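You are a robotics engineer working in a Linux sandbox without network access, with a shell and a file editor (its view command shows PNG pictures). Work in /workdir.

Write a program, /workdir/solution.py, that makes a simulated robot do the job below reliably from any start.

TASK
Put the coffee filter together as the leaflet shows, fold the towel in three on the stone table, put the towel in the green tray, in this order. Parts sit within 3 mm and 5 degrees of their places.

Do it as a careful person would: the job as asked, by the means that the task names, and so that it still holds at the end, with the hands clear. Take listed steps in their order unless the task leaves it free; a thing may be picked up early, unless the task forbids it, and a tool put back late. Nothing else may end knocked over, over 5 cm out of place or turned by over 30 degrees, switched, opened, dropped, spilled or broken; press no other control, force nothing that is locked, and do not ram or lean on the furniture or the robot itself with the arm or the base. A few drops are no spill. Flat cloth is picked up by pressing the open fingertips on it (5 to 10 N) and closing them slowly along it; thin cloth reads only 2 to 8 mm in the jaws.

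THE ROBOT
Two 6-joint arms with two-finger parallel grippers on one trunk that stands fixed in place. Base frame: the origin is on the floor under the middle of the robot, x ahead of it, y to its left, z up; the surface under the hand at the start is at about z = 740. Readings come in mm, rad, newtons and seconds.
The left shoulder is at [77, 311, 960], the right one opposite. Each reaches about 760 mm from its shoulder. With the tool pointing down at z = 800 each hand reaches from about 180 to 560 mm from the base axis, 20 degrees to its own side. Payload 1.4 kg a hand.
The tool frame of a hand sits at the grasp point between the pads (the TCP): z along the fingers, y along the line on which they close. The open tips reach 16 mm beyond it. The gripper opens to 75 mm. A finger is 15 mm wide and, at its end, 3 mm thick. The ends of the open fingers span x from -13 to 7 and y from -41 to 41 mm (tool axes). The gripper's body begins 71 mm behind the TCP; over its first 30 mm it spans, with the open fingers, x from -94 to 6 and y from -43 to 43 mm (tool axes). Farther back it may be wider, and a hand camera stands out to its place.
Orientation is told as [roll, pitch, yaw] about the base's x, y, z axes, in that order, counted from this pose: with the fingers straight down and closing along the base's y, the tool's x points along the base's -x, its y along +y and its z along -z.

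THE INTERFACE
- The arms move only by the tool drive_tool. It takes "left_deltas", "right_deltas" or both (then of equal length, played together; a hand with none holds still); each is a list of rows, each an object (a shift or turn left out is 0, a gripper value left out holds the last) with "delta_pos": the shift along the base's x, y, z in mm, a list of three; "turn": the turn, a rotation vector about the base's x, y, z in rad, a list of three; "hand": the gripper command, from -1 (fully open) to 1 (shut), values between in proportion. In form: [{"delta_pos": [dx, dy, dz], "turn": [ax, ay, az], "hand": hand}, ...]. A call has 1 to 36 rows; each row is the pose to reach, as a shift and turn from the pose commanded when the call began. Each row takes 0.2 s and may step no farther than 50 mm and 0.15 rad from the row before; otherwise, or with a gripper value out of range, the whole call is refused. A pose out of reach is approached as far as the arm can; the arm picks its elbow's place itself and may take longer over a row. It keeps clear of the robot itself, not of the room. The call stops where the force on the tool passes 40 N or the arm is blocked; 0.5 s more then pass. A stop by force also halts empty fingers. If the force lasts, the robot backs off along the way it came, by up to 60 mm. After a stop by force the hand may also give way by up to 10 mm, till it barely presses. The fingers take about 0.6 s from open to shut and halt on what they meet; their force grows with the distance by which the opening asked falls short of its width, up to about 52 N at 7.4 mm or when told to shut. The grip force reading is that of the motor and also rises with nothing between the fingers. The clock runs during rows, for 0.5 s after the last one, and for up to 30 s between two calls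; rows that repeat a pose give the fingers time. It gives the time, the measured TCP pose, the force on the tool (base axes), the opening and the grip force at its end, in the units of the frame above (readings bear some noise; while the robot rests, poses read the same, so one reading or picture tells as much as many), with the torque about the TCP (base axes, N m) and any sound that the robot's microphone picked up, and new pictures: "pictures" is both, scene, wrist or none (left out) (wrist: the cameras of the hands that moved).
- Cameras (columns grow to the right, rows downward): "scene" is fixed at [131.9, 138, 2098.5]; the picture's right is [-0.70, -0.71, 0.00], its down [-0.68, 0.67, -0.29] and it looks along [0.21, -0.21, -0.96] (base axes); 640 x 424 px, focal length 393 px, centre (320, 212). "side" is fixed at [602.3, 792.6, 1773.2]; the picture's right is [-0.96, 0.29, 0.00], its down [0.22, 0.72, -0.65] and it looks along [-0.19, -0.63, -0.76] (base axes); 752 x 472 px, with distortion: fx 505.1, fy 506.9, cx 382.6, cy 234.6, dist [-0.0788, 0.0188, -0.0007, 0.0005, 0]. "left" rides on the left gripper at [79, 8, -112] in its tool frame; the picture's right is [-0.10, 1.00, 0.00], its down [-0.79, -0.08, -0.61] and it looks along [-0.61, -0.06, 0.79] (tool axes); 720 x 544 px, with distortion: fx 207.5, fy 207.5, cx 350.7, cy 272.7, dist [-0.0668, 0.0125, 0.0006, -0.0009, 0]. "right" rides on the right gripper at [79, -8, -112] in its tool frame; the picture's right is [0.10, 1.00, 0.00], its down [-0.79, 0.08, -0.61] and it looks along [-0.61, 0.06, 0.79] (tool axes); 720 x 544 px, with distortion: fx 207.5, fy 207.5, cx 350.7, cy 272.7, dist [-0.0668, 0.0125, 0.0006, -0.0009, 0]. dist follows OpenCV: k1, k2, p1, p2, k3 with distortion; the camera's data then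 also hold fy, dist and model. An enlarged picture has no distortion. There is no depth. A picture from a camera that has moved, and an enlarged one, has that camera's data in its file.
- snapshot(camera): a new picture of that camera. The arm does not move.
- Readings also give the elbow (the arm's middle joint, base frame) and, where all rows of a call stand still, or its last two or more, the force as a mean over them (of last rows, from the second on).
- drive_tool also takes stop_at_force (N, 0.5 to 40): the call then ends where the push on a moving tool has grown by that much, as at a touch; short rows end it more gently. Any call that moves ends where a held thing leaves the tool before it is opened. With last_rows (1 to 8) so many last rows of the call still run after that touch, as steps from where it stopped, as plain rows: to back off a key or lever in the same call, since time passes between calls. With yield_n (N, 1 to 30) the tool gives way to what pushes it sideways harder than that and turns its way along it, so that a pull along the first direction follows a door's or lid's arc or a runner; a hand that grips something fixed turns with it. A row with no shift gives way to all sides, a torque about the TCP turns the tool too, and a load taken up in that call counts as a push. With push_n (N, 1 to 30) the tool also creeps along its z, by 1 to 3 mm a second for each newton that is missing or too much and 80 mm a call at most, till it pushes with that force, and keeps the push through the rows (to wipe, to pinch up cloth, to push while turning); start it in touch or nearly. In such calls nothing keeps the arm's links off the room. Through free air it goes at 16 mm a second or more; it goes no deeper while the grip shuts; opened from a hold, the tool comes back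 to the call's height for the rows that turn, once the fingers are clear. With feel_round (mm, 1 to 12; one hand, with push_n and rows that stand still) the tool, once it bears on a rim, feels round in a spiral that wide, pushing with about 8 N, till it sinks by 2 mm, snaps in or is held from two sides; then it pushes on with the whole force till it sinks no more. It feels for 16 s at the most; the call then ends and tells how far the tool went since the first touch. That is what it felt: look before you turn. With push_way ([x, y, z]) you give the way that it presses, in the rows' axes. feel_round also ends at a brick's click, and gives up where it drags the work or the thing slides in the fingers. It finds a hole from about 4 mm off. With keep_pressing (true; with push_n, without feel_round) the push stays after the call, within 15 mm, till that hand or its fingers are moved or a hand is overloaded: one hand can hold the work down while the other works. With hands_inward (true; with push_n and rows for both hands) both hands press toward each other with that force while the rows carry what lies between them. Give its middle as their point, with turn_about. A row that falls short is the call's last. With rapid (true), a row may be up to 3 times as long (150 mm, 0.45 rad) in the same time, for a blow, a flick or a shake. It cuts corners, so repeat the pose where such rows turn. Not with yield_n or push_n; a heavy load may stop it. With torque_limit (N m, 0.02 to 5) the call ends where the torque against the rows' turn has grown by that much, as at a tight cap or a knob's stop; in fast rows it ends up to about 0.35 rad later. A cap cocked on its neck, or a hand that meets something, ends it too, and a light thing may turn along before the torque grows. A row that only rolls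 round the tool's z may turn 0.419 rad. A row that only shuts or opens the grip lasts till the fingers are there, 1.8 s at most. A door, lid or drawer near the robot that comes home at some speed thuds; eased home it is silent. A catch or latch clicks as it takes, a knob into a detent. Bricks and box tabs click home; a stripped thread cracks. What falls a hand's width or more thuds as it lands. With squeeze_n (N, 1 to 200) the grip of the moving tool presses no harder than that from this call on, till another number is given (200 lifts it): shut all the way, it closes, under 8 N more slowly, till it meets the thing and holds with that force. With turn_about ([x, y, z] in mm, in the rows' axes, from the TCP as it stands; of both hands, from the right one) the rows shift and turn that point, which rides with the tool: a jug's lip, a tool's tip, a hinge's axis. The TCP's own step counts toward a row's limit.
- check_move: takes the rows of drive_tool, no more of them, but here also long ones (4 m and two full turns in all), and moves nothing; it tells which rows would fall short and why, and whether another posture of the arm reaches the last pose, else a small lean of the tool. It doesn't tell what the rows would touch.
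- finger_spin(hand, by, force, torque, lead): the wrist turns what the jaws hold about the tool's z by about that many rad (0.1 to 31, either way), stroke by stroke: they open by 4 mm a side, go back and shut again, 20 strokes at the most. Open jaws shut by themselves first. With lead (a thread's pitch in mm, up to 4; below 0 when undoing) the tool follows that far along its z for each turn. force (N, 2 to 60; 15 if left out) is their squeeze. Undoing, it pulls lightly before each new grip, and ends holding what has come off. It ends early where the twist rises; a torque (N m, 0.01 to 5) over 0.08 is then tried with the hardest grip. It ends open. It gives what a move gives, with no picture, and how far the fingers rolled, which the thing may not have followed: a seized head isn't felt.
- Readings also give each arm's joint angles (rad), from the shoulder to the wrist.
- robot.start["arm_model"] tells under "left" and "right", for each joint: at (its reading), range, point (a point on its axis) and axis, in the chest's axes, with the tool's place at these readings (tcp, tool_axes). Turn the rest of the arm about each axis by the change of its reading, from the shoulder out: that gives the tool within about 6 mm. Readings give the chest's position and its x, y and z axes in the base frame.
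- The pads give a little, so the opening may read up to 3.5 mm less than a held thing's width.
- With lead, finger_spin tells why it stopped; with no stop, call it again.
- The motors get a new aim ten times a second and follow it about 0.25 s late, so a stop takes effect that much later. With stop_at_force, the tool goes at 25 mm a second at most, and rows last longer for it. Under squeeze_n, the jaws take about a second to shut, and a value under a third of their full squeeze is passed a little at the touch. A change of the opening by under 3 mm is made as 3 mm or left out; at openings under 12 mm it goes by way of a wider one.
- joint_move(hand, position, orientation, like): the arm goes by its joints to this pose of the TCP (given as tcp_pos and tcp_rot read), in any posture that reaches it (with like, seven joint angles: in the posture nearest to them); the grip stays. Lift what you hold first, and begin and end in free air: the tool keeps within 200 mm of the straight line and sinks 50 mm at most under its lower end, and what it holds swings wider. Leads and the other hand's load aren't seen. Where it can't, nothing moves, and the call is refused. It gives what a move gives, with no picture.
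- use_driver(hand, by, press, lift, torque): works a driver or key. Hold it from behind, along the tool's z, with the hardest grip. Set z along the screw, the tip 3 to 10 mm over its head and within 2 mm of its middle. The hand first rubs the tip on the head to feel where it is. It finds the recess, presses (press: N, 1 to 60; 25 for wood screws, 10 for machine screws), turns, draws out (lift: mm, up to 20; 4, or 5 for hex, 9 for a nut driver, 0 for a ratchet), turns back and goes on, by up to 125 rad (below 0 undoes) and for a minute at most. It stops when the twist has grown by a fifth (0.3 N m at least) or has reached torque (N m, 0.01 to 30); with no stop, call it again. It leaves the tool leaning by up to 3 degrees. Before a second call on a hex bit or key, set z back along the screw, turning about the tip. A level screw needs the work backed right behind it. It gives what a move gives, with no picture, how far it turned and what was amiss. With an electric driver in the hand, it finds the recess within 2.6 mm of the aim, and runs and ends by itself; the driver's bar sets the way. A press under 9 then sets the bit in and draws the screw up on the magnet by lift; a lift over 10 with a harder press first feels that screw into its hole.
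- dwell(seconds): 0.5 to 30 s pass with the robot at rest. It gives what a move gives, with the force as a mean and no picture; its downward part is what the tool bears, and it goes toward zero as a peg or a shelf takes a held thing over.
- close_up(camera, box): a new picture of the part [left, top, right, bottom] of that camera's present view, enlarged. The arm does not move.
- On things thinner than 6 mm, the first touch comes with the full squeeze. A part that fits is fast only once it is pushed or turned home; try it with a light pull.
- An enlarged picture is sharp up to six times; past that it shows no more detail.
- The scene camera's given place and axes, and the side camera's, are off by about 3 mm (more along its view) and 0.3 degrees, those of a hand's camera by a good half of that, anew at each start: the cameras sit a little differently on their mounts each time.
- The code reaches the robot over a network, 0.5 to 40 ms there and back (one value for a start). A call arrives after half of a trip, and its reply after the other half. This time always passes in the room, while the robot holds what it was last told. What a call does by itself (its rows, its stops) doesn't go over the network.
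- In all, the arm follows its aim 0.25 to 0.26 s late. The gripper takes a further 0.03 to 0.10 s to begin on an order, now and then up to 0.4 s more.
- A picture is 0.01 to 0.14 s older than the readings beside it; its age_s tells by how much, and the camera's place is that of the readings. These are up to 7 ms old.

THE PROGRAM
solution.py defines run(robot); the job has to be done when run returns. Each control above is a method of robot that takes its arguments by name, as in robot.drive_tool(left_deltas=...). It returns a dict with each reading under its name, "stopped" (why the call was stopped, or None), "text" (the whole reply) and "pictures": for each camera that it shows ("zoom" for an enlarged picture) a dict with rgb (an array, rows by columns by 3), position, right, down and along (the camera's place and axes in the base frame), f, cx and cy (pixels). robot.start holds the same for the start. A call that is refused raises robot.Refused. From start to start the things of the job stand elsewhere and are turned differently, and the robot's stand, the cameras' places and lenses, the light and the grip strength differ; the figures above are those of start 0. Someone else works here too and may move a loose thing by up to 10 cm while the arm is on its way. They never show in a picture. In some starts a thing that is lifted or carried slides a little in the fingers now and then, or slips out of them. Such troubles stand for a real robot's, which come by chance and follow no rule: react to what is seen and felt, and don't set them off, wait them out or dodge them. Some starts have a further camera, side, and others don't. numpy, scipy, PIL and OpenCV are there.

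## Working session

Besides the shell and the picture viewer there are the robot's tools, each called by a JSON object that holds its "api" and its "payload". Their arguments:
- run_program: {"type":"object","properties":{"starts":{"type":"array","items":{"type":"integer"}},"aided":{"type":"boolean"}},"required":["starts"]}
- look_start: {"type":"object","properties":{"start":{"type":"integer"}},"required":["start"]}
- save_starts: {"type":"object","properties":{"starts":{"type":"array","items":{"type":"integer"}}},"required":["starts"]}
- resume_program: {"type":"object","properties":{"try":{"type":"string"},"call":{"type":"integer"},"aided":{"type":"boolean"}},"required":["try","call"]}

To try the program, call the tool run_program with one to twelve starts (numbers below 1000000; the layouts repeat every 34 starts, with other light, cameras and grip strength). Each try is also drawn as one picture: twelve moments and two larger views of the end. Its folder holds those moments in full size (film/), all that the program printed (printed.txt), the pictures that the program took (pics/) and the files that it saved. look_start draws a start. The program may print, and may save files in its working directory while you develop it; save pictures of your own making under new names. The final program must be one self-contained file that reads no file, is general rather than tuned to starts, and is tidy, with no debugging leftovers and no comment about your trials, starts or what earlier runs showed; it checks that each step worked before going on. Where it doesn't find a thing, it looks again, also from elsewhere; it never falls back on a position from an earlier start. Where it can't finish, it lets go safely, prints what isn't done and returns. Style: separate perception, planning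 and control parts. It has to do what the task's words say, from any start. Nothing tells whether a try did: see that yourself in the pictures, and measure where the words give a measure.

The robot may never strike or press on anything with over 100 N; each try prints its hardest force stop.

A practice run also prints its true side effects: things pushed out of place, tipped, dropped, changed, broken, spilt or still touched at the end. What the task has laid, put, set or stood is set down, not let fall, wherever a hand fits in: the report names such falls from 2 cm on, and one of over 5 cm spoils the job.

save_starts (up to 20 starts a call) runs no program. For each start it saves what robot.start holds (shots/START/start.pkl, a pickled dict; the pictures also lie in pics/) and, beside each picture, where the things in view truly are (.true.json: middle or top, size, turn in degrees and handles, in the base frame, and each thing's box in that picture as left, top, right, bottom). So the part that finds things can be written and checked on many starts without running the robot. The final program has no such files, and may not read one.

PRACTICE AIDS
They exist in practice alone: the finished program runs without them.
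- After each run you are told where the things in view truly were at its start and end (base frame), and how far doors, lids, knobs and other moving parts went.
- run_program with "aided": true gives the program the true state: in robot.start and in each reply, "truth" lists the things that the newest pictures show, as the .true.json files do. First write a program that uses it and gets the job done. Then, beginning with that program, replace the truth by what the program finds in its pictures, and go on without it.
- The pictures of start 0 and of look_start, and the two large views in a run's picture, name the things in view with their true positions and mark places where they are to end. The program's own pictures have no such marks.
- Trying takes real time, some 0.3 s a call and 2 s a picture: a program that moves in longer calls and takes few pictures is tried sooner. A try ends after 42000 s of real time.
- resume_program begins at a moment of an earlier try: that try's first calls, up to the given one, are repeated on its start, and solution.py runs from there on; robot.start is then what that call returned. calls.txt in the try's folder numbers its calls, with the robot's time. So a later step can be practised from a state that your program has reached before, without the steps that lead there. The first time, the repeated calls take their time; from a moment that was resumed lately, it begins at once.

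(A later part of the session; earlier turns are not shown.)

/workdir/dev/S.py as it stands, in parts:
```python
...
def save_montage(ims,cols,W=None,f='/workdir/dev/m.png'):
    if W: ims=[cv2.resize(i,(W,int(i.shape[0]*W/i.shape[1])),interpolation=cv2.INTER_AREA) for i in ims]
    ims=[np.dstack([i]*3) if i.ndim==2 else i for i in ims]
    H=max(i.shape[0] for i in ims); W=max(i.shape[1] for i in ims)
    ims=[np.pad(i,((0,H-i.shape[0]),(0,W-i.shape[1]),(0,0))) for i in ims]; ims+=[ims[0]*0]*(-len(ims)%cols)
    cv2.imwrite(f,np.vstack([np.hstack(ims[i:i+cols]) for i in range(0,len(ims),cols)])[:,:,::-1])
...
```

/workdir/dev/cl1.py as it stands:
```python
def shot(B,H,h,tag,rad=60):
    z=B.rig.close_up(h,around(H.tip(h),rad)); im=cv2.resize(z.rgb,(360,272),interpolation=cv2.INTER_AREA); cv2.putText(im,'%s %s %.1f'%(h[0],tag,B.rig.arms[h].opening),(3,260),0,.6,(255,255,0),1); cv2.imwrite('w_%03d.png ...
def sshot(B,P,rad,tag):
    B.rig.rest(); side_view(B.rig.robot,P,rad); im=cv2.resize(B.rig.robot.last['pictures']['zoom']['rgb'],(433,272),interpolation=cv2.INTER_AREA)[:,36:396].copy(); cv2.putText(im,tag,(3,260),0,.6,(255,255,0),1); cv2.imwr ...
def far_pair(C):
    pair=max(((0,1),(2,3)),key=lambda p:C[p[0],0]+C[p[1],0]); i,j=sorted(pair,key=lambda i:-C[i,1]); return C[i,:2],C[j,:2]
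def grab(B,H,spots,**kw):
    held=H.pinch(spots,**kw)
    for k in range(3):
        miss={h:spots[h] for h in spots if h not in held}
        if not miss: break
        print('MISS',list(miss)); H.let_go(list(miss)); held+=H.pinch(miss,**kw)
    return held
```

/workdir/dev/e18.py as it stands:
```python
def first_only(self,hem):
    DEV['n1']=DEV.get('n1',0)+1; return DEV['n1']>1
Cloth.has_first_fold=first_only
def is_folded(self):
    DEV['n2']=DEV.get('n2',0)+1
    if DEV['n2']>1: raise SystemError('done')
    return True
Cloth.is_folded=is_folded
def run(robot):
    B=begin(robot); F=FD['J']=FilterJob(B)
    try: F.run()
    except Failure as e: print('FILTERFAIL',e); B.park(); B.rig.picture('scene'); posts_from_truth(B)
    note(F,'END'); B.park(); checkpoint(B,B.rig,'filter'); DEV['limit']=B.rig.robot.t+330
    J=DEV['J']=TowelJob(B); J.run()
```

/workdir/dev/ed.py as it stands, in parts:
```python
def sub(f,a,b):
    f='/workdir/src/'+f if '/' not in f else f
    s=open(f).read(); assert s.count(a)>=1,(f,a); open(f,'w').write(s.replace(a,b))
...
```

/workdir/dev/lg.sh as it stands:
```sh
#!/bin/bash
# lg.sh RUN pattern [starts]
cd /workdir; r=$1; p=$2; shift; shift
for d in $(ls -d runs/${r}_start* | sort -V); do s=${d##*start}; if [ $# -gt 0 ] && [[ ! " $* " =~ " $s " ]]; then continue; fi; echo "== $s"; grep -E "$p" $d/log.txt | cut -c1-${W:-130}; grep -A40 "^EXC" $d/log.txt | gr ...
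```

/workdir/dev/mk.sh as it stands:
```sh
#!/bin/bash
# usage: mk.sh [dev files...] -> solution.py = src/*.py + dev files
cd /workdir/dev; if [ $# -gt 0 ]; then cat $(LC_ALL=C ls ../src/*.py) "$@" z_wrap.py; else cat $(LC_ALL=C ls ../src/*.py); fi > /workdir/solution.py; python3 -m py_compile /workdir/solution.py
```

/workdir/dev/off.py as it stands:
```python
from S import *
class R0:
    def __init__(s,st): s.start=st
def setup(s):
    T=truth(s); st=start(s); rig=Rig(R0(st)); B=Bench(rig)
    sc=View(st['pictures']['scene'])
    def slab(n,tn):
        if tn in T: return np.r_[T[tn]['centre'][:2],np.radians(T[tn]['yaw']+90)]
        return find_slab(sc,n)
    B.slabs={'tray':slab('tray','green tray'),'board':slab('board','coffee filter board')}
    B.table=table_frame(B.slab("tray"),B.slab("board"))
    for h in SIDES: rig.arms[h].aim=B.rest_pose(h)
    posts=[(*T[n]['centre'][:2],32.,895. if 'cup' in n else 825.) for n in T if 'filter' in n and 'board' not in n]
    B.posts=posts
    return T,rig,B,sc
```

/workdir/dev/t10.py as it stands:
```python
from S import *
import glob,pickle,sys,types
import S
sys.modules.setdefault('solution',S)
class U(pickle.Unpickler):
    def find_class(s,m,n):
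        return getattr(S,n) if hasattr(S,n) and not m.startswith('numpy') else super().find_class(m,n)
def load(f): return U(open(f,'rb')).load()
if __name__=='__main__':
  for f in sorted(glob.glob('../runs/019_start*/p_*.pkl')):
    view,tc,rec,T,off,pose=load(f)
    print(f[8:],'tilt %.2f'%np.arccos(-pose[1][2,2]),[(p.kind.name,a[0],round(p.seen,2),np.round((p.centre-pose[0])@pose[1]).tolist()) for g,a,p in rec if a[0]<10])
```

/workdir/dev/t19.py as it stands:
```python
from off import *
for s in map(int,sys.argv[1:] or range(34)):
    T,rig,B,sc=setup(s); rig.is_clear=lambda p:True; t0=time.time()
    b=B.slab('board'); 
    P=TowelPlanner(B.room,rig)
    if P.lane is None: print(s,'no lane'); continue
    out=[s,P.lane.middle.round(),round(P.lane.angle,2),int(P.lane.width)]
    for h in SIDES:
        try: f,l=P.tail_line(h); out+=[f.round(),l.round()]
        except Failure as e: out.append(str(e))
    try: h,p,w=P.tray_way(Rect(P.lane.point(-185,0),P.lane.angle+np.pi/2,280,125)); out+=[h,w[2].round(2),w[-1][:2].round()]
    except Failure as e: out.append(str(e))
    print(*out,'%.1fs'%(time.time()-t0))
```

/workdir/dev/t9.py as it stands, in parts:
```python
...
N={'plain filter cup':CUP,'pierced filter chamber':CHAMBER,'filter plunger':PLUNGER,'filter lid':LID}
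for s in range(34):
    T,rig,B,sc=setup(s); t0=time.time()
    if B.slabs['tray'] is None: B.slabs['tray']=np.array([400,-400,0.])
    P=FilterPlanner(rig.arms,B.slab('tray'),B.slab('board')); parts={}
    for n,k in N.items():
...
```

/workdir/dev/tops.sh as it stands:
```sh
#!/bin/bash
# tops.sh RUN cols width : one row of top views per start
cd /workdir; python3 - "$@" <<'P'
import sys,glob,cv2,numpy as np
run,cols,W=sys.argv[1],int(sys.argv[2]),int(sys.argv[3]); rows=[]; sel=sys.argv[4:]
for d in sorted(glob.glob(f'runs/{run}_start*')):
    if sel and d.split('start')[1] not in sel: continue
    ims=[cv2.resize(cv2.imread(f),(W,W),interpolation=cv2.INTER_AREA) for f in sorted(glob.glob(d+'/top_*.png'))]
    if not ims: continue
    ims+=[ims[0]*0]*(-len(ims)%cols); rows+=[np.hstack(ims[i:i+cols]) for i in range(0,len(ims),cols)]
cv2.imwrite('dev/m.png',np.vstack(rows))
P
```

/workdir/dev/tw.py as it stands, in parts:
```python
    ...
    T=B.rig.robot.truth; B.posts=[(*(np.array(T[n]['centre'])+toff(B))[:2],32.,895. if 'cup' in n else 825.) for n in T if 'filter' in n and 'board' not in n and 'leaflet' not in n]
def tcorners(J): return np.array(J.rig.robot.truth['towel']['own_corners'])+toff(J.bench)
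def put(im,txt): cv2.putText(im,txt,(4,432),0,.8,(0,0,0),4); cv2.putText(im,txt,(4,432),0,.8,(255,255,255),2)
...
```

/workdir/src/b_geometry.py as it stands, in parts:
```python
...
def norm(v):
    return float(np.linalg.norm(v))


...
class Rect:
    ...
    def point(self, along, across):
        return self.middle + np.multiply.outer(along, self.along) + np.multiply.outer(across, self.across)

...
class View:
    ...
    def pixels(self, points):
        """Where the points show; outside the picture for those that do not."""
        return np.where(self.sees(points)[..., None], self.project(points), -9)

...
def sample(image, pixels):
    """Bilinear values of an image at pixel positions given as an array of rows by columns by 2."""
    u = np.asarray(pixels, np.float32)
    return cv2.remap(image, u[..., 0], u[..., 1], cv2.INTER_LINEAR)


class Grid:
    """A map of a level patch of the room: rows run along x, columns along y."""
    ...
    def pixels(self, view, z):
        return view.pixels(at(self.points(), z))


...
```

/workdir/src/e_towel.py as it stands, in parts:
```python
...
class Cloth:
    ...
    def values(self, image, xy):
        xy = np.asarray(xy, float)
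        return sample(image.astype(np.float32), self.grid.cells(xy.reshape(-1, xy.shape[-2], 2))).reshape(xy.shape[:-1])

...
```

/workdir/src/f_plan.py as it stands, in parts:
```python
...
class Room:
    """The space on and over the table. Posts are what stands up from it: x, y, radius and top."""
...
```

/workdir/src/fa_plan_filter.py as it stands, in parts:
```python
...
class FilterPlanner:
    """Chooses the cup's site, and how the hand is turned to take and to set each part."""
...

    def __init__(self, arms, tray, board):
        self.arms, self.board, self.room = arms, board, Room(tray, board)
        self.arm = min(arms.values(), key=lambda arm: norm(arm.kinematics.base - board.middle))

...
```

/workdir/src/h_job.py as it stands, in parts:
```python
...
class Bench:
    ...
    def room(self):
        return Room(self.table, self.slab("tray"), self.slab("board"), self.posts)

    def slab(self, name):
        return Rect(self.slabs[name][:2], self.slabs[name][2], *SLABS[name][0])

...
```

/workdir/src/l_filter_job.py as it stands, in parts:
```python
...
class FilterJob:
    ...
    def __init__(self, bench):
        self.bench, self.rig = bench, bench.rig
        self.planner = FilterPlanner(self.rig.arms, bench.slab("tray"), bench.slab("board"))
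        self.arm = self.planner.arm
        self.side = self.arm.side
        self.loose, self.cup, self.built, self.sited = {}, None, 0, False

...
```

```bash
cd /workdir/dev; python3 - <<'E'
from ed import *
sub('fa_plan_filter.py','''    def __init__(self, arms, tray, board):
        self.arms, self.board, self.room = arms, board, Room(tray, board)
        self.arm = min(arms.values(), key=lambda arm: norm(arm.kinematics.base - board.middle))''','''    def __init__(self, room, arms):
        self.room, self.arms, self.board = room, arms, room.board
        self.arm = min(arms.values(), key=lambda arm: norm(arm.kinematics.base - room.board.middle))''')
sub('l_filter_job.py','FilterPlanner(self.rig.arms, bench.slab("tray"), bench.slab("board"))','FilterPlanner(bench.room, self.rig.arms)')
E
cat ed.py; sed -i "s/P=FilterPlanner(rig.arms,B.slab('tray'),B.slab('board'))/B.posts=[]; P=FilterPlanner(B.room,rig.arms)/" t9.py; sed -i 's/^for s in range(34):/for s in map(int,sys.argv[1:] or range(34)):/' t9.py; timeout 500 python3 t9.py 0 1 14 17 26 32; timeout 300 python3 t19.py 0 1 2 3 7 12 17 26
```

```text
def sub(f,a,b):
    f='/workdir/src/'+f if '/' not in f else f
    s=open(f).read(); assert s.count(a)>=1,(f,a); open(f,'w').write(s.replace(a,b))
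def between(f,a,b,new):
    f='/workdir/src/'+f if '/' not in f else f
    s=open(f).read(); i=s.index(a); j=s.index(b,i) if b else len(s); open(f,'w').write(s[:i]+new+s[j:])
0 l cup moves 42 tilt 0.3 d5 r415 chamber 0.3 y-0.0 n107 v5 plunger 0.3 y-0.8 n38 v5 lid 0.5 y0.6 n21 v5 0.1s
1 l d4 r414 chamber 0.3 y0.0 n88 v5 plunger 0.3 y-0.8 n38 v5 lid 0.3 y-0.0 n65 v5 0.1s
14 r cup moves 29 tilt 0.3 d0 r396 chamber 0.3 y0.0 n84 v3 plunger 0.2 y-0.2 n58 v5 lid 0.3 y0.0 n63 v5 0.2s
17 l cup moves 70 tilt 0.4 d13 r423 chamber 0.3 y0.0 n106 v5 plunger NONE h39 v5 lid 0.5 y0.8 n20 v5 0.1s
26 l cup moves 104 tilt 0.3 d0 r337 chamber 0.3 y-0.0 n76 v5 plunger 0.3 y1.4 n23 v5 lid 0.2 y0.8 n11 v5 0.1s
32 NO SITE 2
0 [511. -70.] -0.04 401 [351. -64.] [326. 220.] [395.  24.] [ 266. -230.] right [ 494.88 -436.72 1049.     -1.45    0.  ] [ 239. -468.] 0.1s
1 [510. -34.] 0.03 408 [510. -34.] [231.  26.] [429.  -6.] [ 245. -224.] right [ 510.95 -442.3  1049.     -1.92    0.5 ] [ 269. -354.] 0.1s
2 [548. -32.] -0.03 414 [388. -27.] [205. 191.] [390.  33.] [ 345. -249.] right [ 536.79 -393.85 1049.     -1.62    0.25] [ 279. -380.] 0.1s
3 [559. -13.] 0.02 415 [399. -17.] [355. 264.] [398.  13.] [ 286. -249.] right [ 566.91 -335.77 1049.     -1.54    0.5 ] [ 309. -345.] 0.1s
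7 [559. 104.] 0.01 403 [401. -18.] [279. 240.] [400.  42.] [ 213. -173.] right [ 562.79 -192.15 1049.     -1.52    0.5 ] [ 305. -206.] 0.1s
12 [506.  37.] -0.07 376 [339. -72.] [238. 194.] [349.  78.] [ 213. -173.] right [ 486.98 -243.38 1049.     -1.55    0.5 ] [ 229. -248.] 0.1s
17 [ 525. -110.] 0.0 410 [365. -51.] [245. 208.] [405. -20.] [ 287. -280.] right [ 526.   -465.   1049.     -1.57    0.25] [ 268. -465.] 0.1s
26 [559. -37.] -0.08 416 [442.   3.] [344. 271.] [402.   6.] [ 263. -243.] right [ 533.91 -343.23 1049.     -1.61    0.5 ] [ 276. -334.] 0.1s
```

```bash
cd /workdir/dev; ./mk.sh harness.py cl0.py cl1.py fl.py tw.py e18.py; which pyflakes pylint flake8 pycodestyle 2>/dev/null; python3 -c "import pyflakes" 2>&1
```

```text
Traceback (most recent call last):
  File "<string>", line 1, in <module>
    import pyflakes
ModuleNotFoundError: No module named 'pyflakes'
```

{"api": "run_program", "payload": {"starts": [3,17], "aided": true}}

```text
start 3: the program ran to its end; ended at 334 s after 296 calls; force stops 0; side effects: checked towel is still touched; picture: runs/027_start3/film.png
truly, at the start (base frame, mm): plain filter cup middle [529.0, 259.0, 777.0], turned 46.0 degrees; pierced filter chamber middle [270.0, 186.0, 778.0], turned 159.0 degrees; filter plunger middle [275.0, 320.0, 773.0], turned -148.0 degrees; filter lid middle [423.0, 205.0, 761.0], turned -79.0 degrees; towel middle [511.0, -59.0, 766.0], its own corners [[550.0, -69.0, 741.0], [499.0, -154.0, 741.0], [540.0, -127.0, 770.0], [462.0, 35.0, 741.0]], 17% lying open; stone table top [595.0, -50.0, 740.0], turned -90.0 degrees; towel tray top [417.0, -341.0, 744.0], turned -88.0 degrees; coffee filter board middle [402.0, 267.0, 744.0], turned -93.0 degrees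; green tray middle [417.0, -341.0, 751.0], turned -88.0 degrees
truly, at the end (base frame, mm): plain filter cup middle [463.0, 273.0, 777.0], turned 49.0 degrees; pierced filter chamber middle [462.0, 273.0, 833.0], turned -152.0 degrees; filter plunger middle [461.0, 272.0, 831.0], turned 156.0 degrees; filter lid middle [463.0, 273.0, 873.0], turned -67.0 degrees; towel middle [342.0, 1.0, 744.0], its own corners [[370.0, -156.0, 743.0], [391.0, -182.0, 741.0], [408.0, 147.0, 742.0], [290.0, 203.0, 741.0]], 59% lying open; stone table top [595.0, -50.0, 740.0], turned -90.0 degrees; towel tray top [417.0, -341.0, 744.0], turned -88.0 degrees; coffee filter board middle [402.0, 267.0, 744.0], turned -93.0 degrees; green tray middle [417.0, -341.0, 751.0], turned -88.0 degrees

start 17: the program ran to its end; ended at 1104 s after 738 calls; force stops 0; side effects: none; picture: runs/027_start17/film.png
truly, at the start (base frame, mm): plain filter cup middle [533.0, 164.0, 776.0], turned -52.0 degrees; pierced filter chamber middle [339.0, 163.0, 782.0], turned 92.0 degrees; filter plunger middle [216.0, 98.0, 771.0], turned 155.0 degrees; filter lid middle [409.0, 165.0, 761.0], turned 92.0 degrees; towel middle [385.0, -124.0, 770.0], its own corners [[435.0, -132.0, 741.0], [400.0, -218.0, 741.0], [434.0, -193.0, 776.0], [354.0, -11.0, 741.0]], 16% lying open; stone table top [545.0, -150.0, 740.0], turned -90.0 degrees; towel tray top [376.0, -465.0, 744.0], turned -90.0 degrees; coffee filter board middle [374.0, 164.0, 744.0], turned -88.0 degrees; green tray middle [376.0, -465.0, 751.0], turned -90.0 degrees
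truly, at the end (base frame, mm): plain filter cup middle [474.0, 200.0, 777.0], turned -50.0 degrees; pierced filter chamber middle [474.0, 200.0, 833.0], turned 105.0 degrees; filter plunger middle [474.0, 199.0, 831.0], turned 166.0 degrees; filter lid middle [473.0, 200.0, 873.0], turned 66.0 degrees; towel middle [293.0, -84.0, 747.0], its own corners [[254.0, 146.0, 765.0], [406.0, -60.0, 763.0], [316.0, -214.0, 741.0], [377.0, -183.0, 751.0]], 45% lying open; stone table top [545.0, -150.0, 740.0], turned -90.0 degrees; towel tray top [376.0, -465.0, 744.0], turned -90.0 degrees; coffee filter board middle [374.0, 164.0, 744.0], turned -89.0 degrees
```

```bash
cd /workdir; W=170 dev/lg.sh 027 '^(PINCH|HANG|SPREAD|STIFF|TROUBLE|LOOK|STEP|FILTERFAIL)' 3; tail -5 runs/027_start3/log.txt | cut -c1-200
```

```text
== 3
STEP survey []  built 0 ['cup', 'chamber', 'plunger', 'lid']
STEP relocate ['cup'] True built 0 ['cup', 'chamber', 'plunger', 'lid']
STEP in_place ['chamber'] True built 1 ['plunger', 'lid']
STEP leave ['chamber'] True built 2 ['plunger', 'lid']
STEP add ['chamber'] True built 2 ['plunger', 'lid']
STEP knob True
STEP in_place ['plunger'] True built 2 ['lid']
STEP leave ['plunger'] True built 3 ['lid']
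STEP add ['plunger'] True built 3 ['lid']
STEP in_place ['lid'] True built 3 []
STEP leave ['lid'] True built 4 []
STEP add ['lid'] True built 4 []
LOOK #250 surv0 [[-9, -53, 1], [-61, -137, 1], [-20, -111, 30], [-96, 51, 1]] [136, 99, 57, 182] 0.17 816.0 hems 0 
STIFF {'left': 18.1}
PINCH #254 left tip b45 w48 op 5.9 tilt 0.15 err [ -0.  -13.9   2.3]
HANG #258 est 318 true 334 {'left': (3, 13, 4.4)}
LOOK #265 one_0 [[-116, 2, 24], [-166, 66, 1], [-235, 85, 11], [-266, 269, 9]] [306, 84, 72, 185] 0.29 797.0 hems 0 
PINCH #268 right tip b50 w48 op 5.9 tilt 0.12 err [2.5 2.9 0.2]
HANG #272 est 400 true 360 {'right': (0, 38, 2.9)}
LOOK #276 one_0 [[-159, -210, 167], [-187, -249, 84], [-149, 35, 1], [-157, 72, 3]] [327, 95, 298, 37] 0.35 909.0 hems 0 
PINCH #279 left tip b46 w48 op 2.9 tilt 0.12 err [ 0.2 -4.3  0.8]
SPREAD #287 [320. 420.] 364 {'left': (3, 14, 2.7), 'right': (0, 39, 3.0)} [(323, 0.2), (346, 0.8), (360, 2.2), (369, 7.4)]
LOOK #288 both0 [[-218, -180, 72], [-207, -178, 1], [-148, 156, 1], [-258, 179, 60]] [361, 71, 340, 126] 0.58 818.0 hems 0 
PINCH #295 right tip b63 w48 op 2.5 tilt 0.11 err [ 0.2 -0.1 -1.7]
TROUBLE #295 the hands have no room to lay the towel run>from_both_hands>spread>go>first_fit
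run>from_both_hands>dev_spread>spread>go>first_fit>    raise Failure("the hands have no room to lay the towel")><run_path>.Failure: the hands have no room to lay the towel>run>run>run>dev_pd>put_down>let_go>
                ^^^^^^^^^^^^^^^^^^^^^^^^^^^^^^^^^
  File "solution.py", line 1622, in carry
    raise Failure("there is no clear way for the hands")
<run_path>.Failure: there is no clear way for the hands
```

```bash
cd /workdir; W=150 dev/lg.sh 027 '^(PINCH|HANG|SPREAD|STIFF|TROUBLE|LOOK|STEP|FILTERFAIL)' 17
```

```text
== 17
STEP survey []  built 0 ['cup', 'chamber', 'plunger', 'lid']
STEP relocate ['cup'] True built 0 ['cup', 'chamber', 'plunger', 'lid']
STEP in_place ['chamber'] True built 1 ['plunger', 'lid']
STEP leave ['chamber'] True built 2 ['plunger', 'lid']
STEP add ['chamber'] True built 2 ['plunger', 'lid']
STEP relocate ['plunger'] True built 2 ['plunger', 'lid']
STEP knob True
STEP in_place ['plunger'] True built 2 ['lid']
STEP leave ['plunger'] True built 3 ['lid']
STEP add ['plunger'] True built 3 ['lid']
STEP in_place ['lid'] True built 3 []
STEP leave ['lid'] True built 4 []
STEP add ['lid'] True built 4 []
LOOK #284 surv0 [[-89, -21, 1], [-125, -107, 1], [-91, -82, 36], [-170, 99, 1]] [145, 92, 54, 201] 0.16 823.0 hems 0 
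STIFF {'right': 9.1}
PINCH #288 right tip b41 w48 op 4.4 tilt 0.14 err [1.7 8.7 4.8]
HANG #292 est 283 true 250 {'right': (2, 30, 2.9)}
LOOK #299 one_0 [[-133, 62, 6], [-248, -176, 1], [-230, -166, 22], [-147, 6, 4]] [57, 264, 29, 192] 0.29 782.0 hems 0 
STIFF {'left': 14.0}
PINCH #302 left flat b40 w42 op 9.6 tilt 0.12 err [ 2.3 -4.3  1.5]
HANG #306 est 327 true 370 {'left': (0, 23, 2.9)}
LOOK #313 one_0 [[-265, 232, 45], [-271, 74, 11], [-52, 18, 1], [-240, 129, 1]] [114, 161, 226, 218] 0.36 787.0 hems 0 
STIFF {'right': 17.9}
PINCH #317 right tip b57 w48 op 9.6 tilt 0.12 err [0.1 3.9 1.9]
HANG #321 est 399 true 408 {'right': (2, 45, 4.7)}
LOOK #325 one_0 [[-94, 38, 1], [-262, -52, 1], [-200, -164, 136], [-146, -84, 20]] [134, 190, 186, 150] 0.25 896.0 hems 0 
PINCH #328 left tip b35 w62 op 4.2 tilt 0.57 err [1.7 0.3 1.7]
SPREAD #336 [319. 419.] 379 {'left': (0, 24, 3.9), 'right': (2, 36, 4.4)} [(315, 0.7), (343, 1.6), (364, 2.1), (384, 4.1)]
LOOK #337 both0 [[-273, 185, 57], [-110, 37, 3], [-214, -191, 45], [-208, 7, 4]] [196, 226, 254, 203] 0.31 808.0 hems 0 
STIFF {'right': 8.3}
PINCH #344 right flat b40 w42 op 1.6 tilt 0.12 err [-0.1  2.6  2. ]
SPREAD #353 [205. 275.] 251 {'left': (0, 24, 4.2), 'right': (1, 28, 1.6)} [(205, 0.6), (226, 1.9), (244, 2.7), (256, 5.9)]
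LOOK #354 both0 [[-272, 116, 92], [-227, -126, 105], [1, -21, 1], [-22, 80, 15]] [264, 247, 271, 105] 0.4 845.0 hems 0 
SPREAD #359 [252. 252.] 243 {'left': (0, 23, 3.9), 'right': (1, 28, 1.6)} [(248, 2.9)]
LOOK #360 both0 [[-272, 117, 104], [-227, -121, 113], [-37, -6, 9], [-41, 94, 23]] [245, 243, 244, 102] 0.34 855.0 hems 0 
PINCH #365 left tip b32 w62 op 4.4 tilt 0.38 err [ 9.2 -4.7 -0.5]
SPREAD #374 [209. 440.] 289 {'left': (2, 19, 4.2), 'right': (1, 28, 1.3)} [(214, 0.5), (234, 0.9), (257, 1.4), (278, 2.2), (294, 4.8)]
LOOK #375 both0 [[-90, -116, 10], [-231, -141, 71], [-237, 160, 43], [-151, 171, 8]] [294, 155, 303, 93] 0.48 818.0 hems 0 
PINCH #380 right tip b42 w48 op 2.1 tilt 0.12 err [1.4 1.4 1.4]
SPREAD #390 [205. 440.] 319 {'left': (2, 21, 4.2), 'right': (0, 59, 2.1)} [(205, -0.0), (234, 1.2), (256, 1.3), (281, 1.4), (307, 2.2), (324, 3.6)]
LOOK #391 both0 [[-277, -213, 39], [-232, -17, 3], [-235, 175, 43], [-161, 86, 1]] [323, 204, 197, 123] 0.29 819.0 hems 0 
PINCH #396 left flat b40 w42 op 0.0 tilt 0.10 err [-1.   1.2 -0.8]
PINCH #401 left flat b40 w42 op 2.6 tilt 0.11 err [-1.9 -0.3 -1.1]
SPREAD #409 [232. 440.] 278 {'left': (3, 14, 2.6), 'right': (0, 44, 2.3)} [(232, 0.4), (257, 0.9), (275, 2.2), (283, 5.5)]
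LOOK #410 both0 [[-240, -184, 42], [-98, -176, 1], [-68, 154, 7], [-264, 134, 59]] [320, 148, 332, 203] 0.58 813.0 hems 0 
PINCH #414 right tip b30 w62 op 62.4 tilt 0.08 err [ -6.4  -7.4 134.9]
PINCH #417 right tip b30 w62 op 62.4 tilt 0.08 err [  7.   -2.9 134.3]
HANG #424 est 499 true 414 {'left': (3, 11, 2.6)}
LOOK #428 one_0 [[-287, 25, 1], [-145, 113, 1], [-238, 144, 23], [-318, 245, 196]] [295, 167, 100, 215] 0.24 950.0 hems 0 
STIFF {'right': 10.4}
PINCH #431 right tip b52 w48 op 3.1 tilt 0.13 err [0.3 7.6 3.8]
SPREAD #438 [370. 440.] 381 {'left': (3, 14, 2.6), 'right': (1, 7, 3.4)} [(365, 2.1), (386, 4.6)]
LOOK #439 both0 [[-238, 39, 1], [-254, -190, 43], [-134, 2, 14], [-265, 184, 53]] [156, 234, 228, 227] 0.26 819.0 hems 0 
PINCH #444 right flat b40 w42 op 5.2 tilt 0.13 err [1.6 1.4 2. ]
SPREAD #451 [205. 275.] 225 {'left': (3, 14, 2.6), 'right': (2, 28, 2.6)} [(205, 0.8), (224, 1.5), (230, 5.4)]
LOOK #452 both0 [[-230, -79, 20], [-129, -138, 23], [-222, -114, 119], [-262, 108, 106]] [209, 117, 135, 227] 0.21 871.0 hems 0 
SPREAD #457 [226. 226.] 223 {'left': (3, 14, 2.6), 'right': (2, 29, 2.6)} [(228, 2.8)]
LOOK #458 both0 [[-226, -73, 28], [-121, -126, 20], [-222, -114, 122], [-263, 107, 111]] [202, 117, 144, 226] 0.21 875.0 hems 0 
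PINCH #463 right tip b27 w62 op 4.9 tilt 0.11 err [3.  2.7 2.9]
SPREAD #473 [252. 440.] 373 {'left': (3, 14, 2.6), 'right': (1, 11, 4.9)} [(258, 0.6), (276, 0.6), (301, 0.8), (331, 1.2), (355, 1.9), (378, 3.8)]
LOOK #474 both0 [[-409, -47, -3], [-240, -188, 52], [-318, -25, 39], [-262, 183, 53]] [278, 226, 181, 216] 0.32 818.0 hems 0 
PINCH #479 right tip b49 w48 op 0.0 tilt 0.12 err [ 3.5 -5.7  2.8]
STIFF {'right': 12.5}
PINCH #485 right tip b49 w48 op 8.6 tilt 0.10 err [ 2.8 -4.5  4. ]
SPREAD #495 [224. 440.] 340 {'left': (3, 13, 2.6), 'right': (1, 62, 1.8)} [(226, 1.7), (251, 1.5), (275, 1.6), (301, 1.9), (326, 2.5), (345, 4.1)]
LOOK #496 both0 [[-308, -55, 45], [-209, -185, 4], [-289, -6, 1], [-261, 167, 49]] [227, 168, 196, 182] 0.29 813.0 hems 0 
PINCH #502 right tip b57 w48 op 0.0 tilt 0.11 err [ 2.3 -6.7  2.7]
PINCH #507 right tip b57 w48 op 2.1 tilt 0.11 err [ 0.9 -0.5  6.5]
SPREAD #517 [205. 440.] 287 {'left': (3, 13, 2.6), 'right': (1, 87, 1.8)} [(208, 0.7), (228, 0.9), (255, 1.8), (274, 3.1), (292, 5.6)]
LOOK #518 both0 [[-320, -38, 14], [-181, -173, 3], [-299, -24, 12], [-262, 140, 49]] [191, 194, 190, 173] 0.28 809.0 hems 0 
PINCH #522 right tip b36 w48 op 48.1 tilt 0.09 err [-10.6   2.3 195.6]
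PINCH #525 right tip b36 w48 op 48.1 tilt 0.09 err [ -4.9  -6.  206.3]
HANG #532 est 486 true 399 {'left': (3, 9, 2.6), 'right': (2, 242, 0.8)}
LOOK #536 one_0 [[-274, 101, 1], [-224, -27, 9], [-292, 192, 16], [-289, 233, 200]] [239, 138, 230, 188] 0.25 955.0 hems 0 
PINCH #538 right tip b43 w48 op 3.1 tilt 0.13 err [1.8 8.  4.5]
SPREAD #546 [370. 440.] 420 {'left': (3, 13, 2.6), 'right': (1, 23, 2.9)} [(372, 0.7), (387, 1.6), (409, 2.8), (425, 5.9)]
LOOK #547 both0 [[-284, -83, 1], [-266, -205, 31], [-106, 55, 1], [-267, 208, 51]] [296, 126, 307, 227] 0.42 808.0 hems 0 
PINCH #552 right flat b40 w42 op 0.0 tilt 0.13 err [1.9 2.2 1.8]
PINCH #557 right flat b40 w42 op 0.0 tilt 0.11 err [0.1 2.3 2.1]
HANG #564 est 487 true 400 {'left': (3, 10, 2.6)}
LOOK #568 one_0 [[-247, 74, 1], [-218, -17, 1], [-316, 174, 9], [-288, 233, 198]] [256, 96, 215, 199] 0.3 954.0 hems 0 
PINCH #571 right tip b45 w48 op 2.6 tilt 0.13 err [4.8 4.2 2.3]
SPREAD #579 [370. 440.] 429 {'left': (3, 14, 2.6), 'right': (1, 12, 2.6)} [(371, 0.5), (391, 0.5), (413, 0.9), (434, 3.3)]
LOOK #580 both0 [[-277, -98, 1], [-266, -207, 47], [-91, 77, 1], [-266, 216, 52]] [319, 118, 337, 229] 0.47 816.0 hems 0 
STIFF {'right': 8.3}
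PINCH #587 right flat b40 w42 op 1.8 tilt 0.14 err [8.8 0.4 4.7]
SPREAD #596 [205. 275.] 253 {'left': (3, 14, 2.6), 'right': (2, 35, 1.8)} [(207, 0.4), (228, 1.3), (249, 1.6), (258, 4.0)]
LOOK #597 both0 [[-71, 91, 1], [-41, -123, 24], [-227, -118, 59], [-264, 124, 87]] [213, 218, 189, 247] 0.59 842.0 hems 0 
SPREAD #602 [253. 253.] 244 {'left': (3, 15, 2.6), 'right': (2, 36, 1.8)} [(249, 1.3)]
LOOK #603 both0 [[-98, 89, 1], [-104, -109, 21], [-226, -119, 70], [-266, 123, 96]] [195, 200, 131, 247] 0.49 852.0 hems 0 
STIFF {'left': 13.5}
PINCH #609 left tip b46 w48 op 12.5 tilt 0.20 err [-4.3 -7.5 -0.3]
SPREAD #621 [264. 440.] 418 {'left': (0, 27, 11.4), 'right': (2, 36, 1.8)} [(267, 0.3), (288, 0.7), (311, 1.3), (340, 0.5), (363, 1.5), (386, 2.1), (4
LOOK #622 both0 [[-268, 213, 30], [-166, 48, 24], [-225, -197, 29], [-217, -6, 8]] [226, 194, 252, 192] 0.29 809.0 hems 0 
PINCH #627 left tip b48 w48 op 0.0 tilt 0.10 err [-0.1  9.5 -2.1]
PINCH #632 left tip b48 w48 op 0.0 tilt 0.11 err [ 5.3  8.2 -1.6]
HANG #639 est 418 true 439 {'right': (2, 28, 1.8)}
LOOK #643 one_0 [[-126, 41, 3], [-228, 42, 11], [-203, -170, 146], [-186, -34, 21]] [98, 102, 253, 185] 0.24 908.0 hems 0 
PINCH #645 left flat b40 w42 op 1.8 tilt 0.10 err [-1.  -0.3 -1.4]
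SPREAD #654 [338. 438.] 425 {'left': (0, 28, 1.8), 'right': (2, 37, 1.8)} [(337, 0.4), (362, 0.3), (386, 1.3), (410, 2.3), (430, 2.9)]
LOOK #655 both0 [[-271, 211, 65], [-168, 24, 18], [-225, -202, 31], [-219, -80, 9]] [302, 218, 234, 124] 0.29 808.0 hems 0 
PINCH #661 right tip b47 w48 op 2.6 tilt 0.12 err [2.5 3.6 2.2]
SPREAD #670 [205. 440.] 250 {'left': (0, 27, 1.8), 'right': (1, 24, 3.1)} [(206, 0.7), (229, 1.2), (246, 2.4), (255, 4.9)]
LOOK #671 both0 [[-271, 122, 102], [-239, -122, 113], [-68, -102, 1], [-51, 129, 11]] [238, 247, 205, 232] 0.48 853.0 hems 0 
STIFF {'left': 14.0}
PINCH #678 left tip b34 w62 op 11.2 tilt 0.10 err [ 0.4  3.1 -3.4]
SPREAD #689 [294. 440.] 428 {'left': (3, 14, 10.4), 'right': (1, 26, 2.9)} [(294, 1.2), (317, 0.6), (342, 1.1), (368, 0.8), (389, 0.9), (409, 1.4), (4
LOOK #690 both0 [[-263, -45, 1], [-239, -210, 77], [-161, 55, 1], [-245, 209, 62]] [262, 183, 287, 185] 0.29 821.0 hems 0 
PINCH #696 right flat b40 w42 op 1.6 tilt 0.14 err [3.8 2.7 2.5]
SPREAD #705 [205. 275.] 254 {'left': (3, 19, 10.7), 'right': (2, 28, 1.6)} [(206, 0.6), (226, 1.6), (247, 1.8), (259, 4.4)]
LOOK #706 both0 [[-25, 153, 16], [-12, -105, 24], [-233, -125, 64], [-241, 121, 99]] [233, 259, 225, 249] 0.69 854.0 hems 0 
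SPREAD #711 [254. 254.] 248 {'left': (3, 18, 10.4), 'right': (2, 28, 1.6)} [(253, 1.4)]
LOOK #712 both0 [[-30, 157, 16], [-15, -103, 24], [-231, -124, 72], [-240, 119, 108]] [232, 261, 222, 246] 0.68 863.0 hems 0 
PINCH #717 left tip b46 w48 op 1.8 tilt 0.16 err [-1.1 -2.5 -1.7]
SPREAD #727 [321. 440.] 428 {'left': (0, 33, 1.8), 'right': (2, 33, 1.6)} [(323, 0.7), (343, 0.1), (366, 0.8), (394, 0.7), (413, 1.4), (433, 2.3)]
LOOK #728 both0 [[-266, 212, 83], [-125, 45, 23], [-237, -188, 34], [-140, -80, 11]] [327, 226, 259, 146] 0.39 823.0 hems 0 
PINCH #732 right tip b48 w48 op 47.8 tilt 0.09 err [  4.2   8.7 190.8]
TROUBLE #733 there is no clear way for the hands run>from_both_hands>take>let_go>carry
run>run>run>from_table>dev_sv>    if self.rig.robot.t>DEV.get('limit',1e9): raise SystemError('time')>SystemError: time>
```

```bash
cd /workdir; ./dev/tops.sh 027 6 300 17; python3 -c "
import cv2; print(cv2.imread('dev/m.png').shape)"
```

```text
(1800, 1800, 3)
```

View /workdir/dev/m.png

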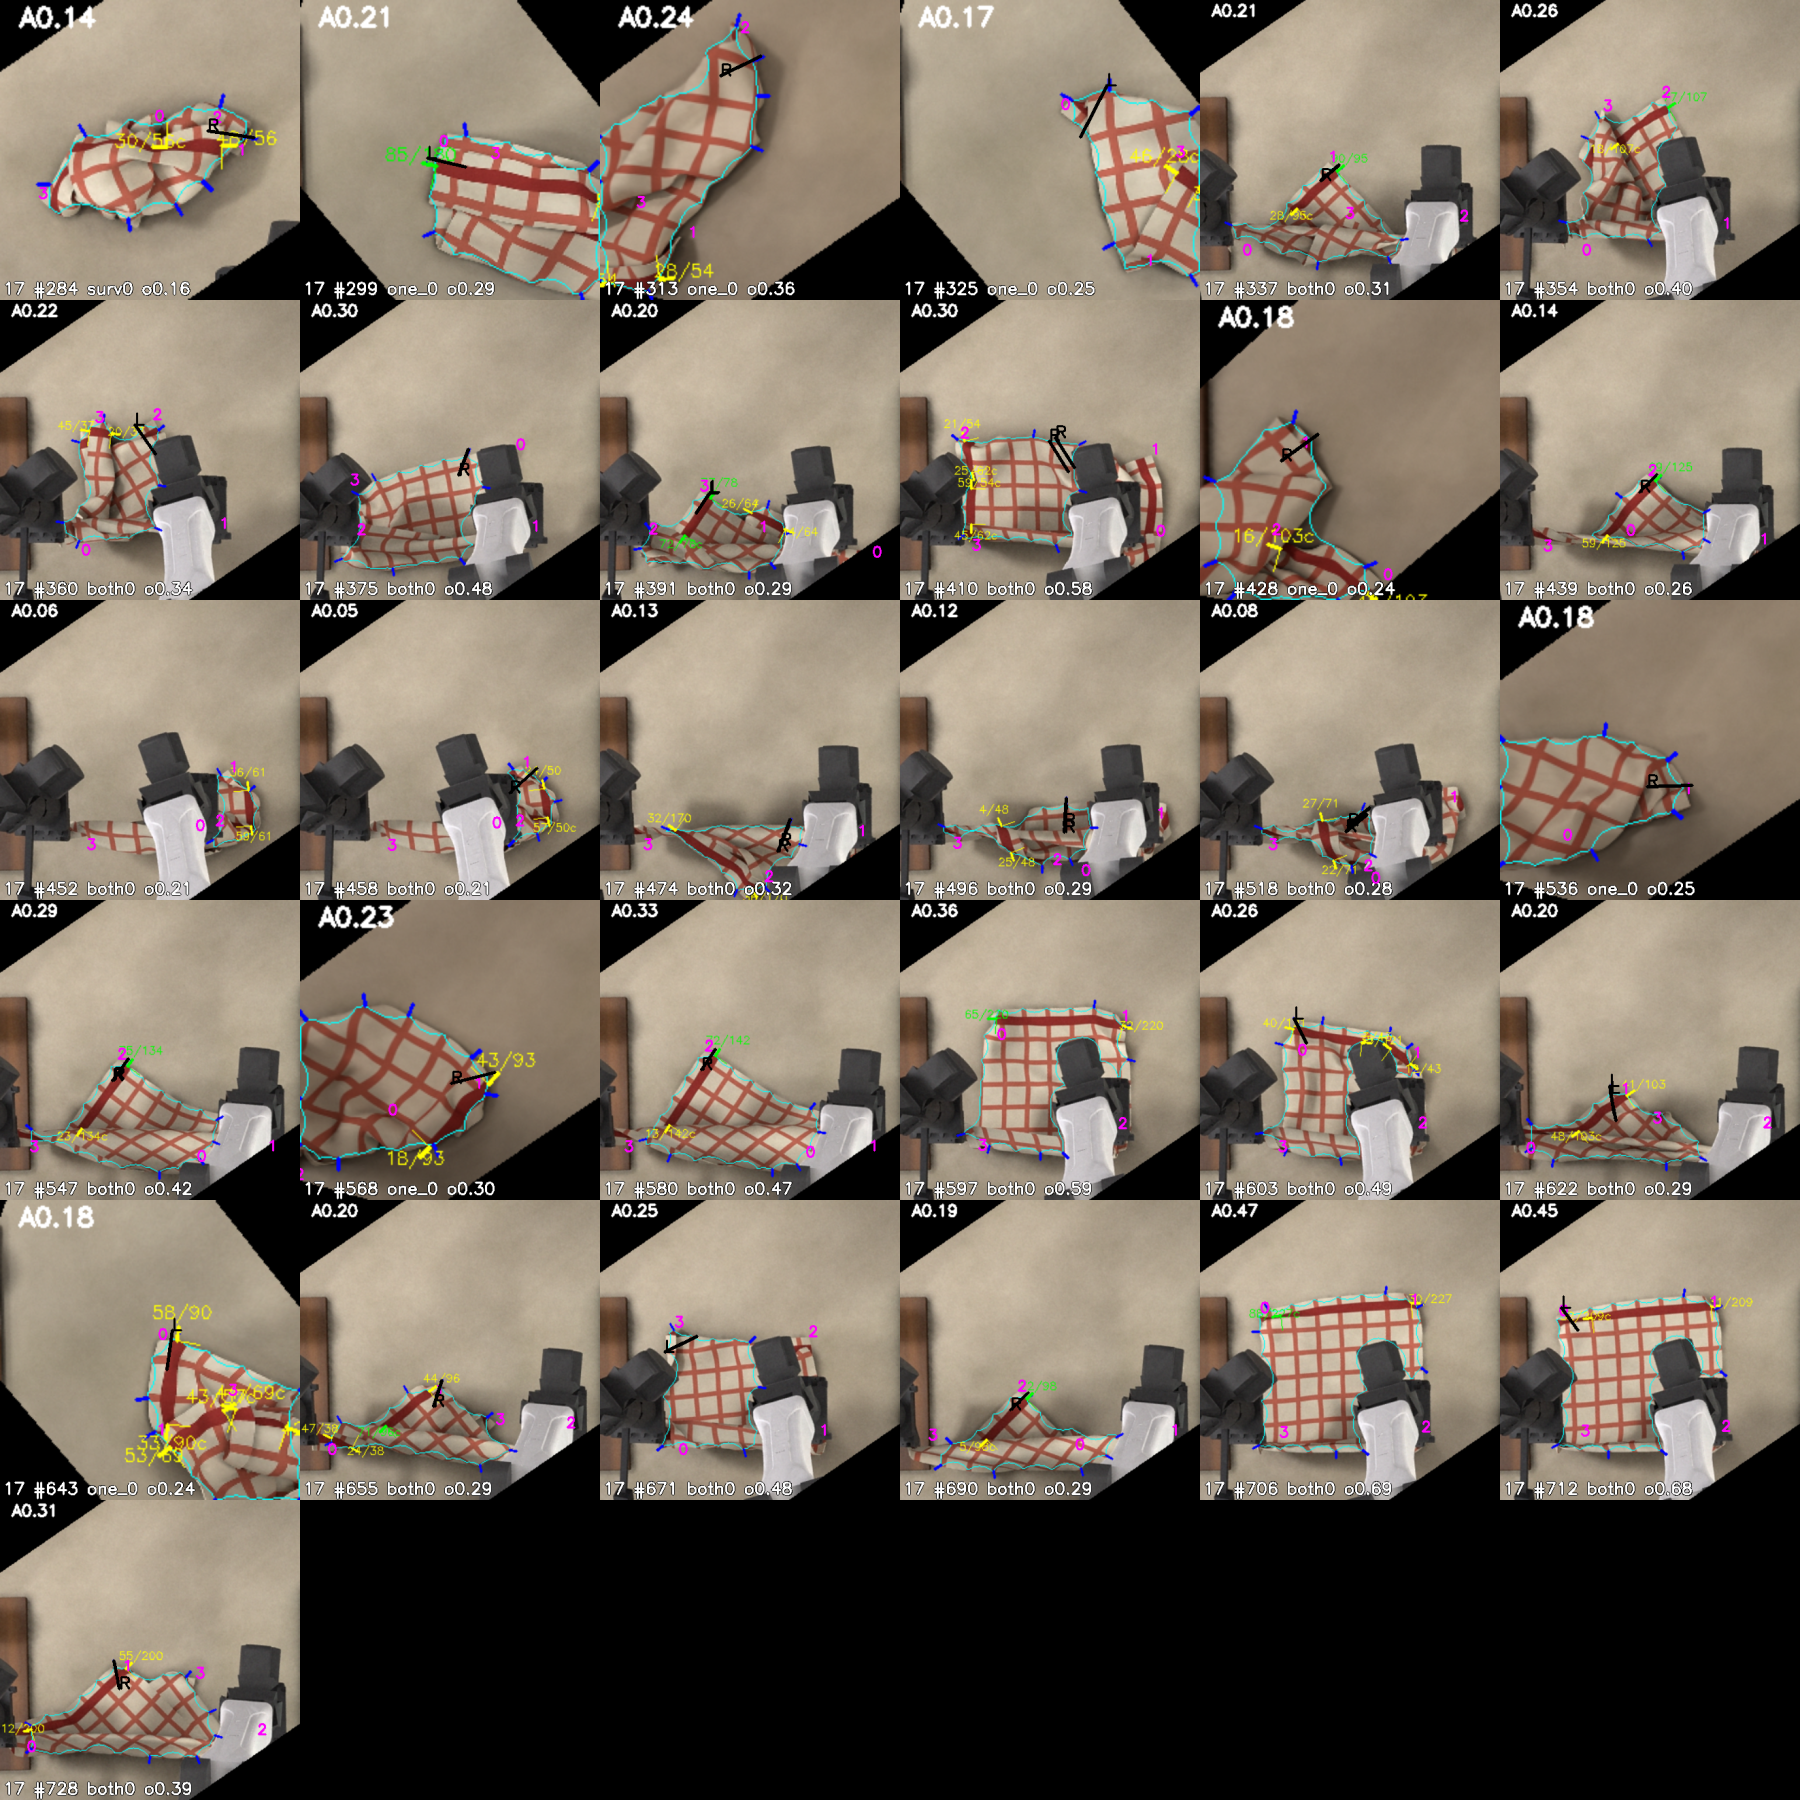

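```bash
cd /workdir/dev; cat > t20.py <<'E'
from t10 import *
ims=[]
for n in map(int,sys.argv[2:]):
    v,t,slabs,off,org,cnt,tc,lane,tag=load('../runs/%s/look_%03d.pkl'%(sys.argv[1],n))
    g=Grid(lane.point(-130,0),220,0.8); im=np.clip(sample(v.rgb,g.pixels(v,745))*1.35,0,255).astype(np.uint8)[::-1,::-1].copy(); ims.append(im)
save_montage(ims,4,450)
E
python3 t20.py 027_start17 354 597 671 706; ls ../runs/027_start17/film | head -20
```

```text
00_0s.png
01_43s.png
02_117s.png
03_184s.png
04_352s.png
05_476s.png
06_602s.png
07_679s.png
08_840s.png
09_955s.png
10_1067s.png
11_1104s.png
```

View /workdir/dev/m.png

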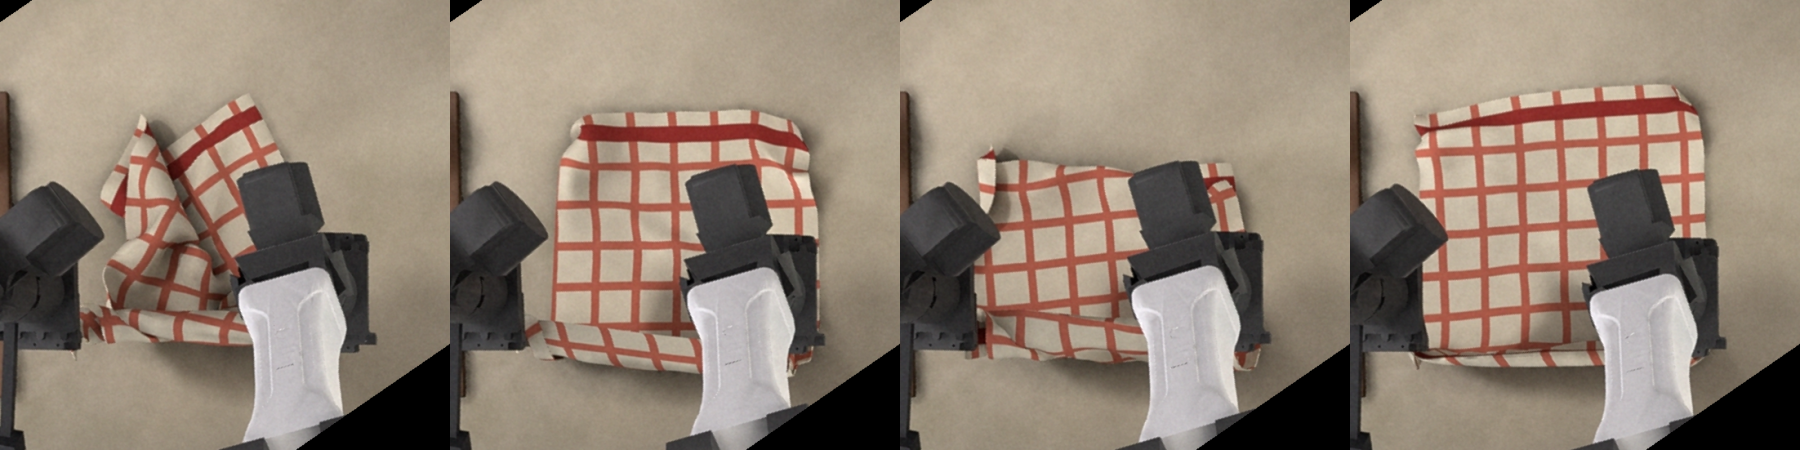

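```bash
cd /workdir/dev; cat > t21.py <<'E'
from t10 import *
ims=[]
for a in sys.argv[2:]:
    n,c=map(int,a.split(':'))
    v,t,slabs,off,org,cnt,tc,lane,tag=load('../runs/%s/look_%03d.pkl'%(sys.argv[1],n))
    C=np.array(t['own_corners'])[c]+off
    g=Grid(C,60,0.4); im=np.clip(sample(v.rgb,g.pixels(v,C[2]))*1.35,0,255).astype(np.uint8)[::-1,::-1].copy(); cv2.putText(im,'%s z%d'%(a,C[2]-740),(3,15),0,.5,(0,0,0)); cv2.circle(im,(150,150),3,(0,0,255),1); ims.append(im)
save_montage(ims,6)
E
python3 t21.py 027_start17 428:1 536:1 568:1 597:1 603:1 622:1 643:1 655:1 706:1 728:1 706:0 643:0
```

```text
(no output)
```

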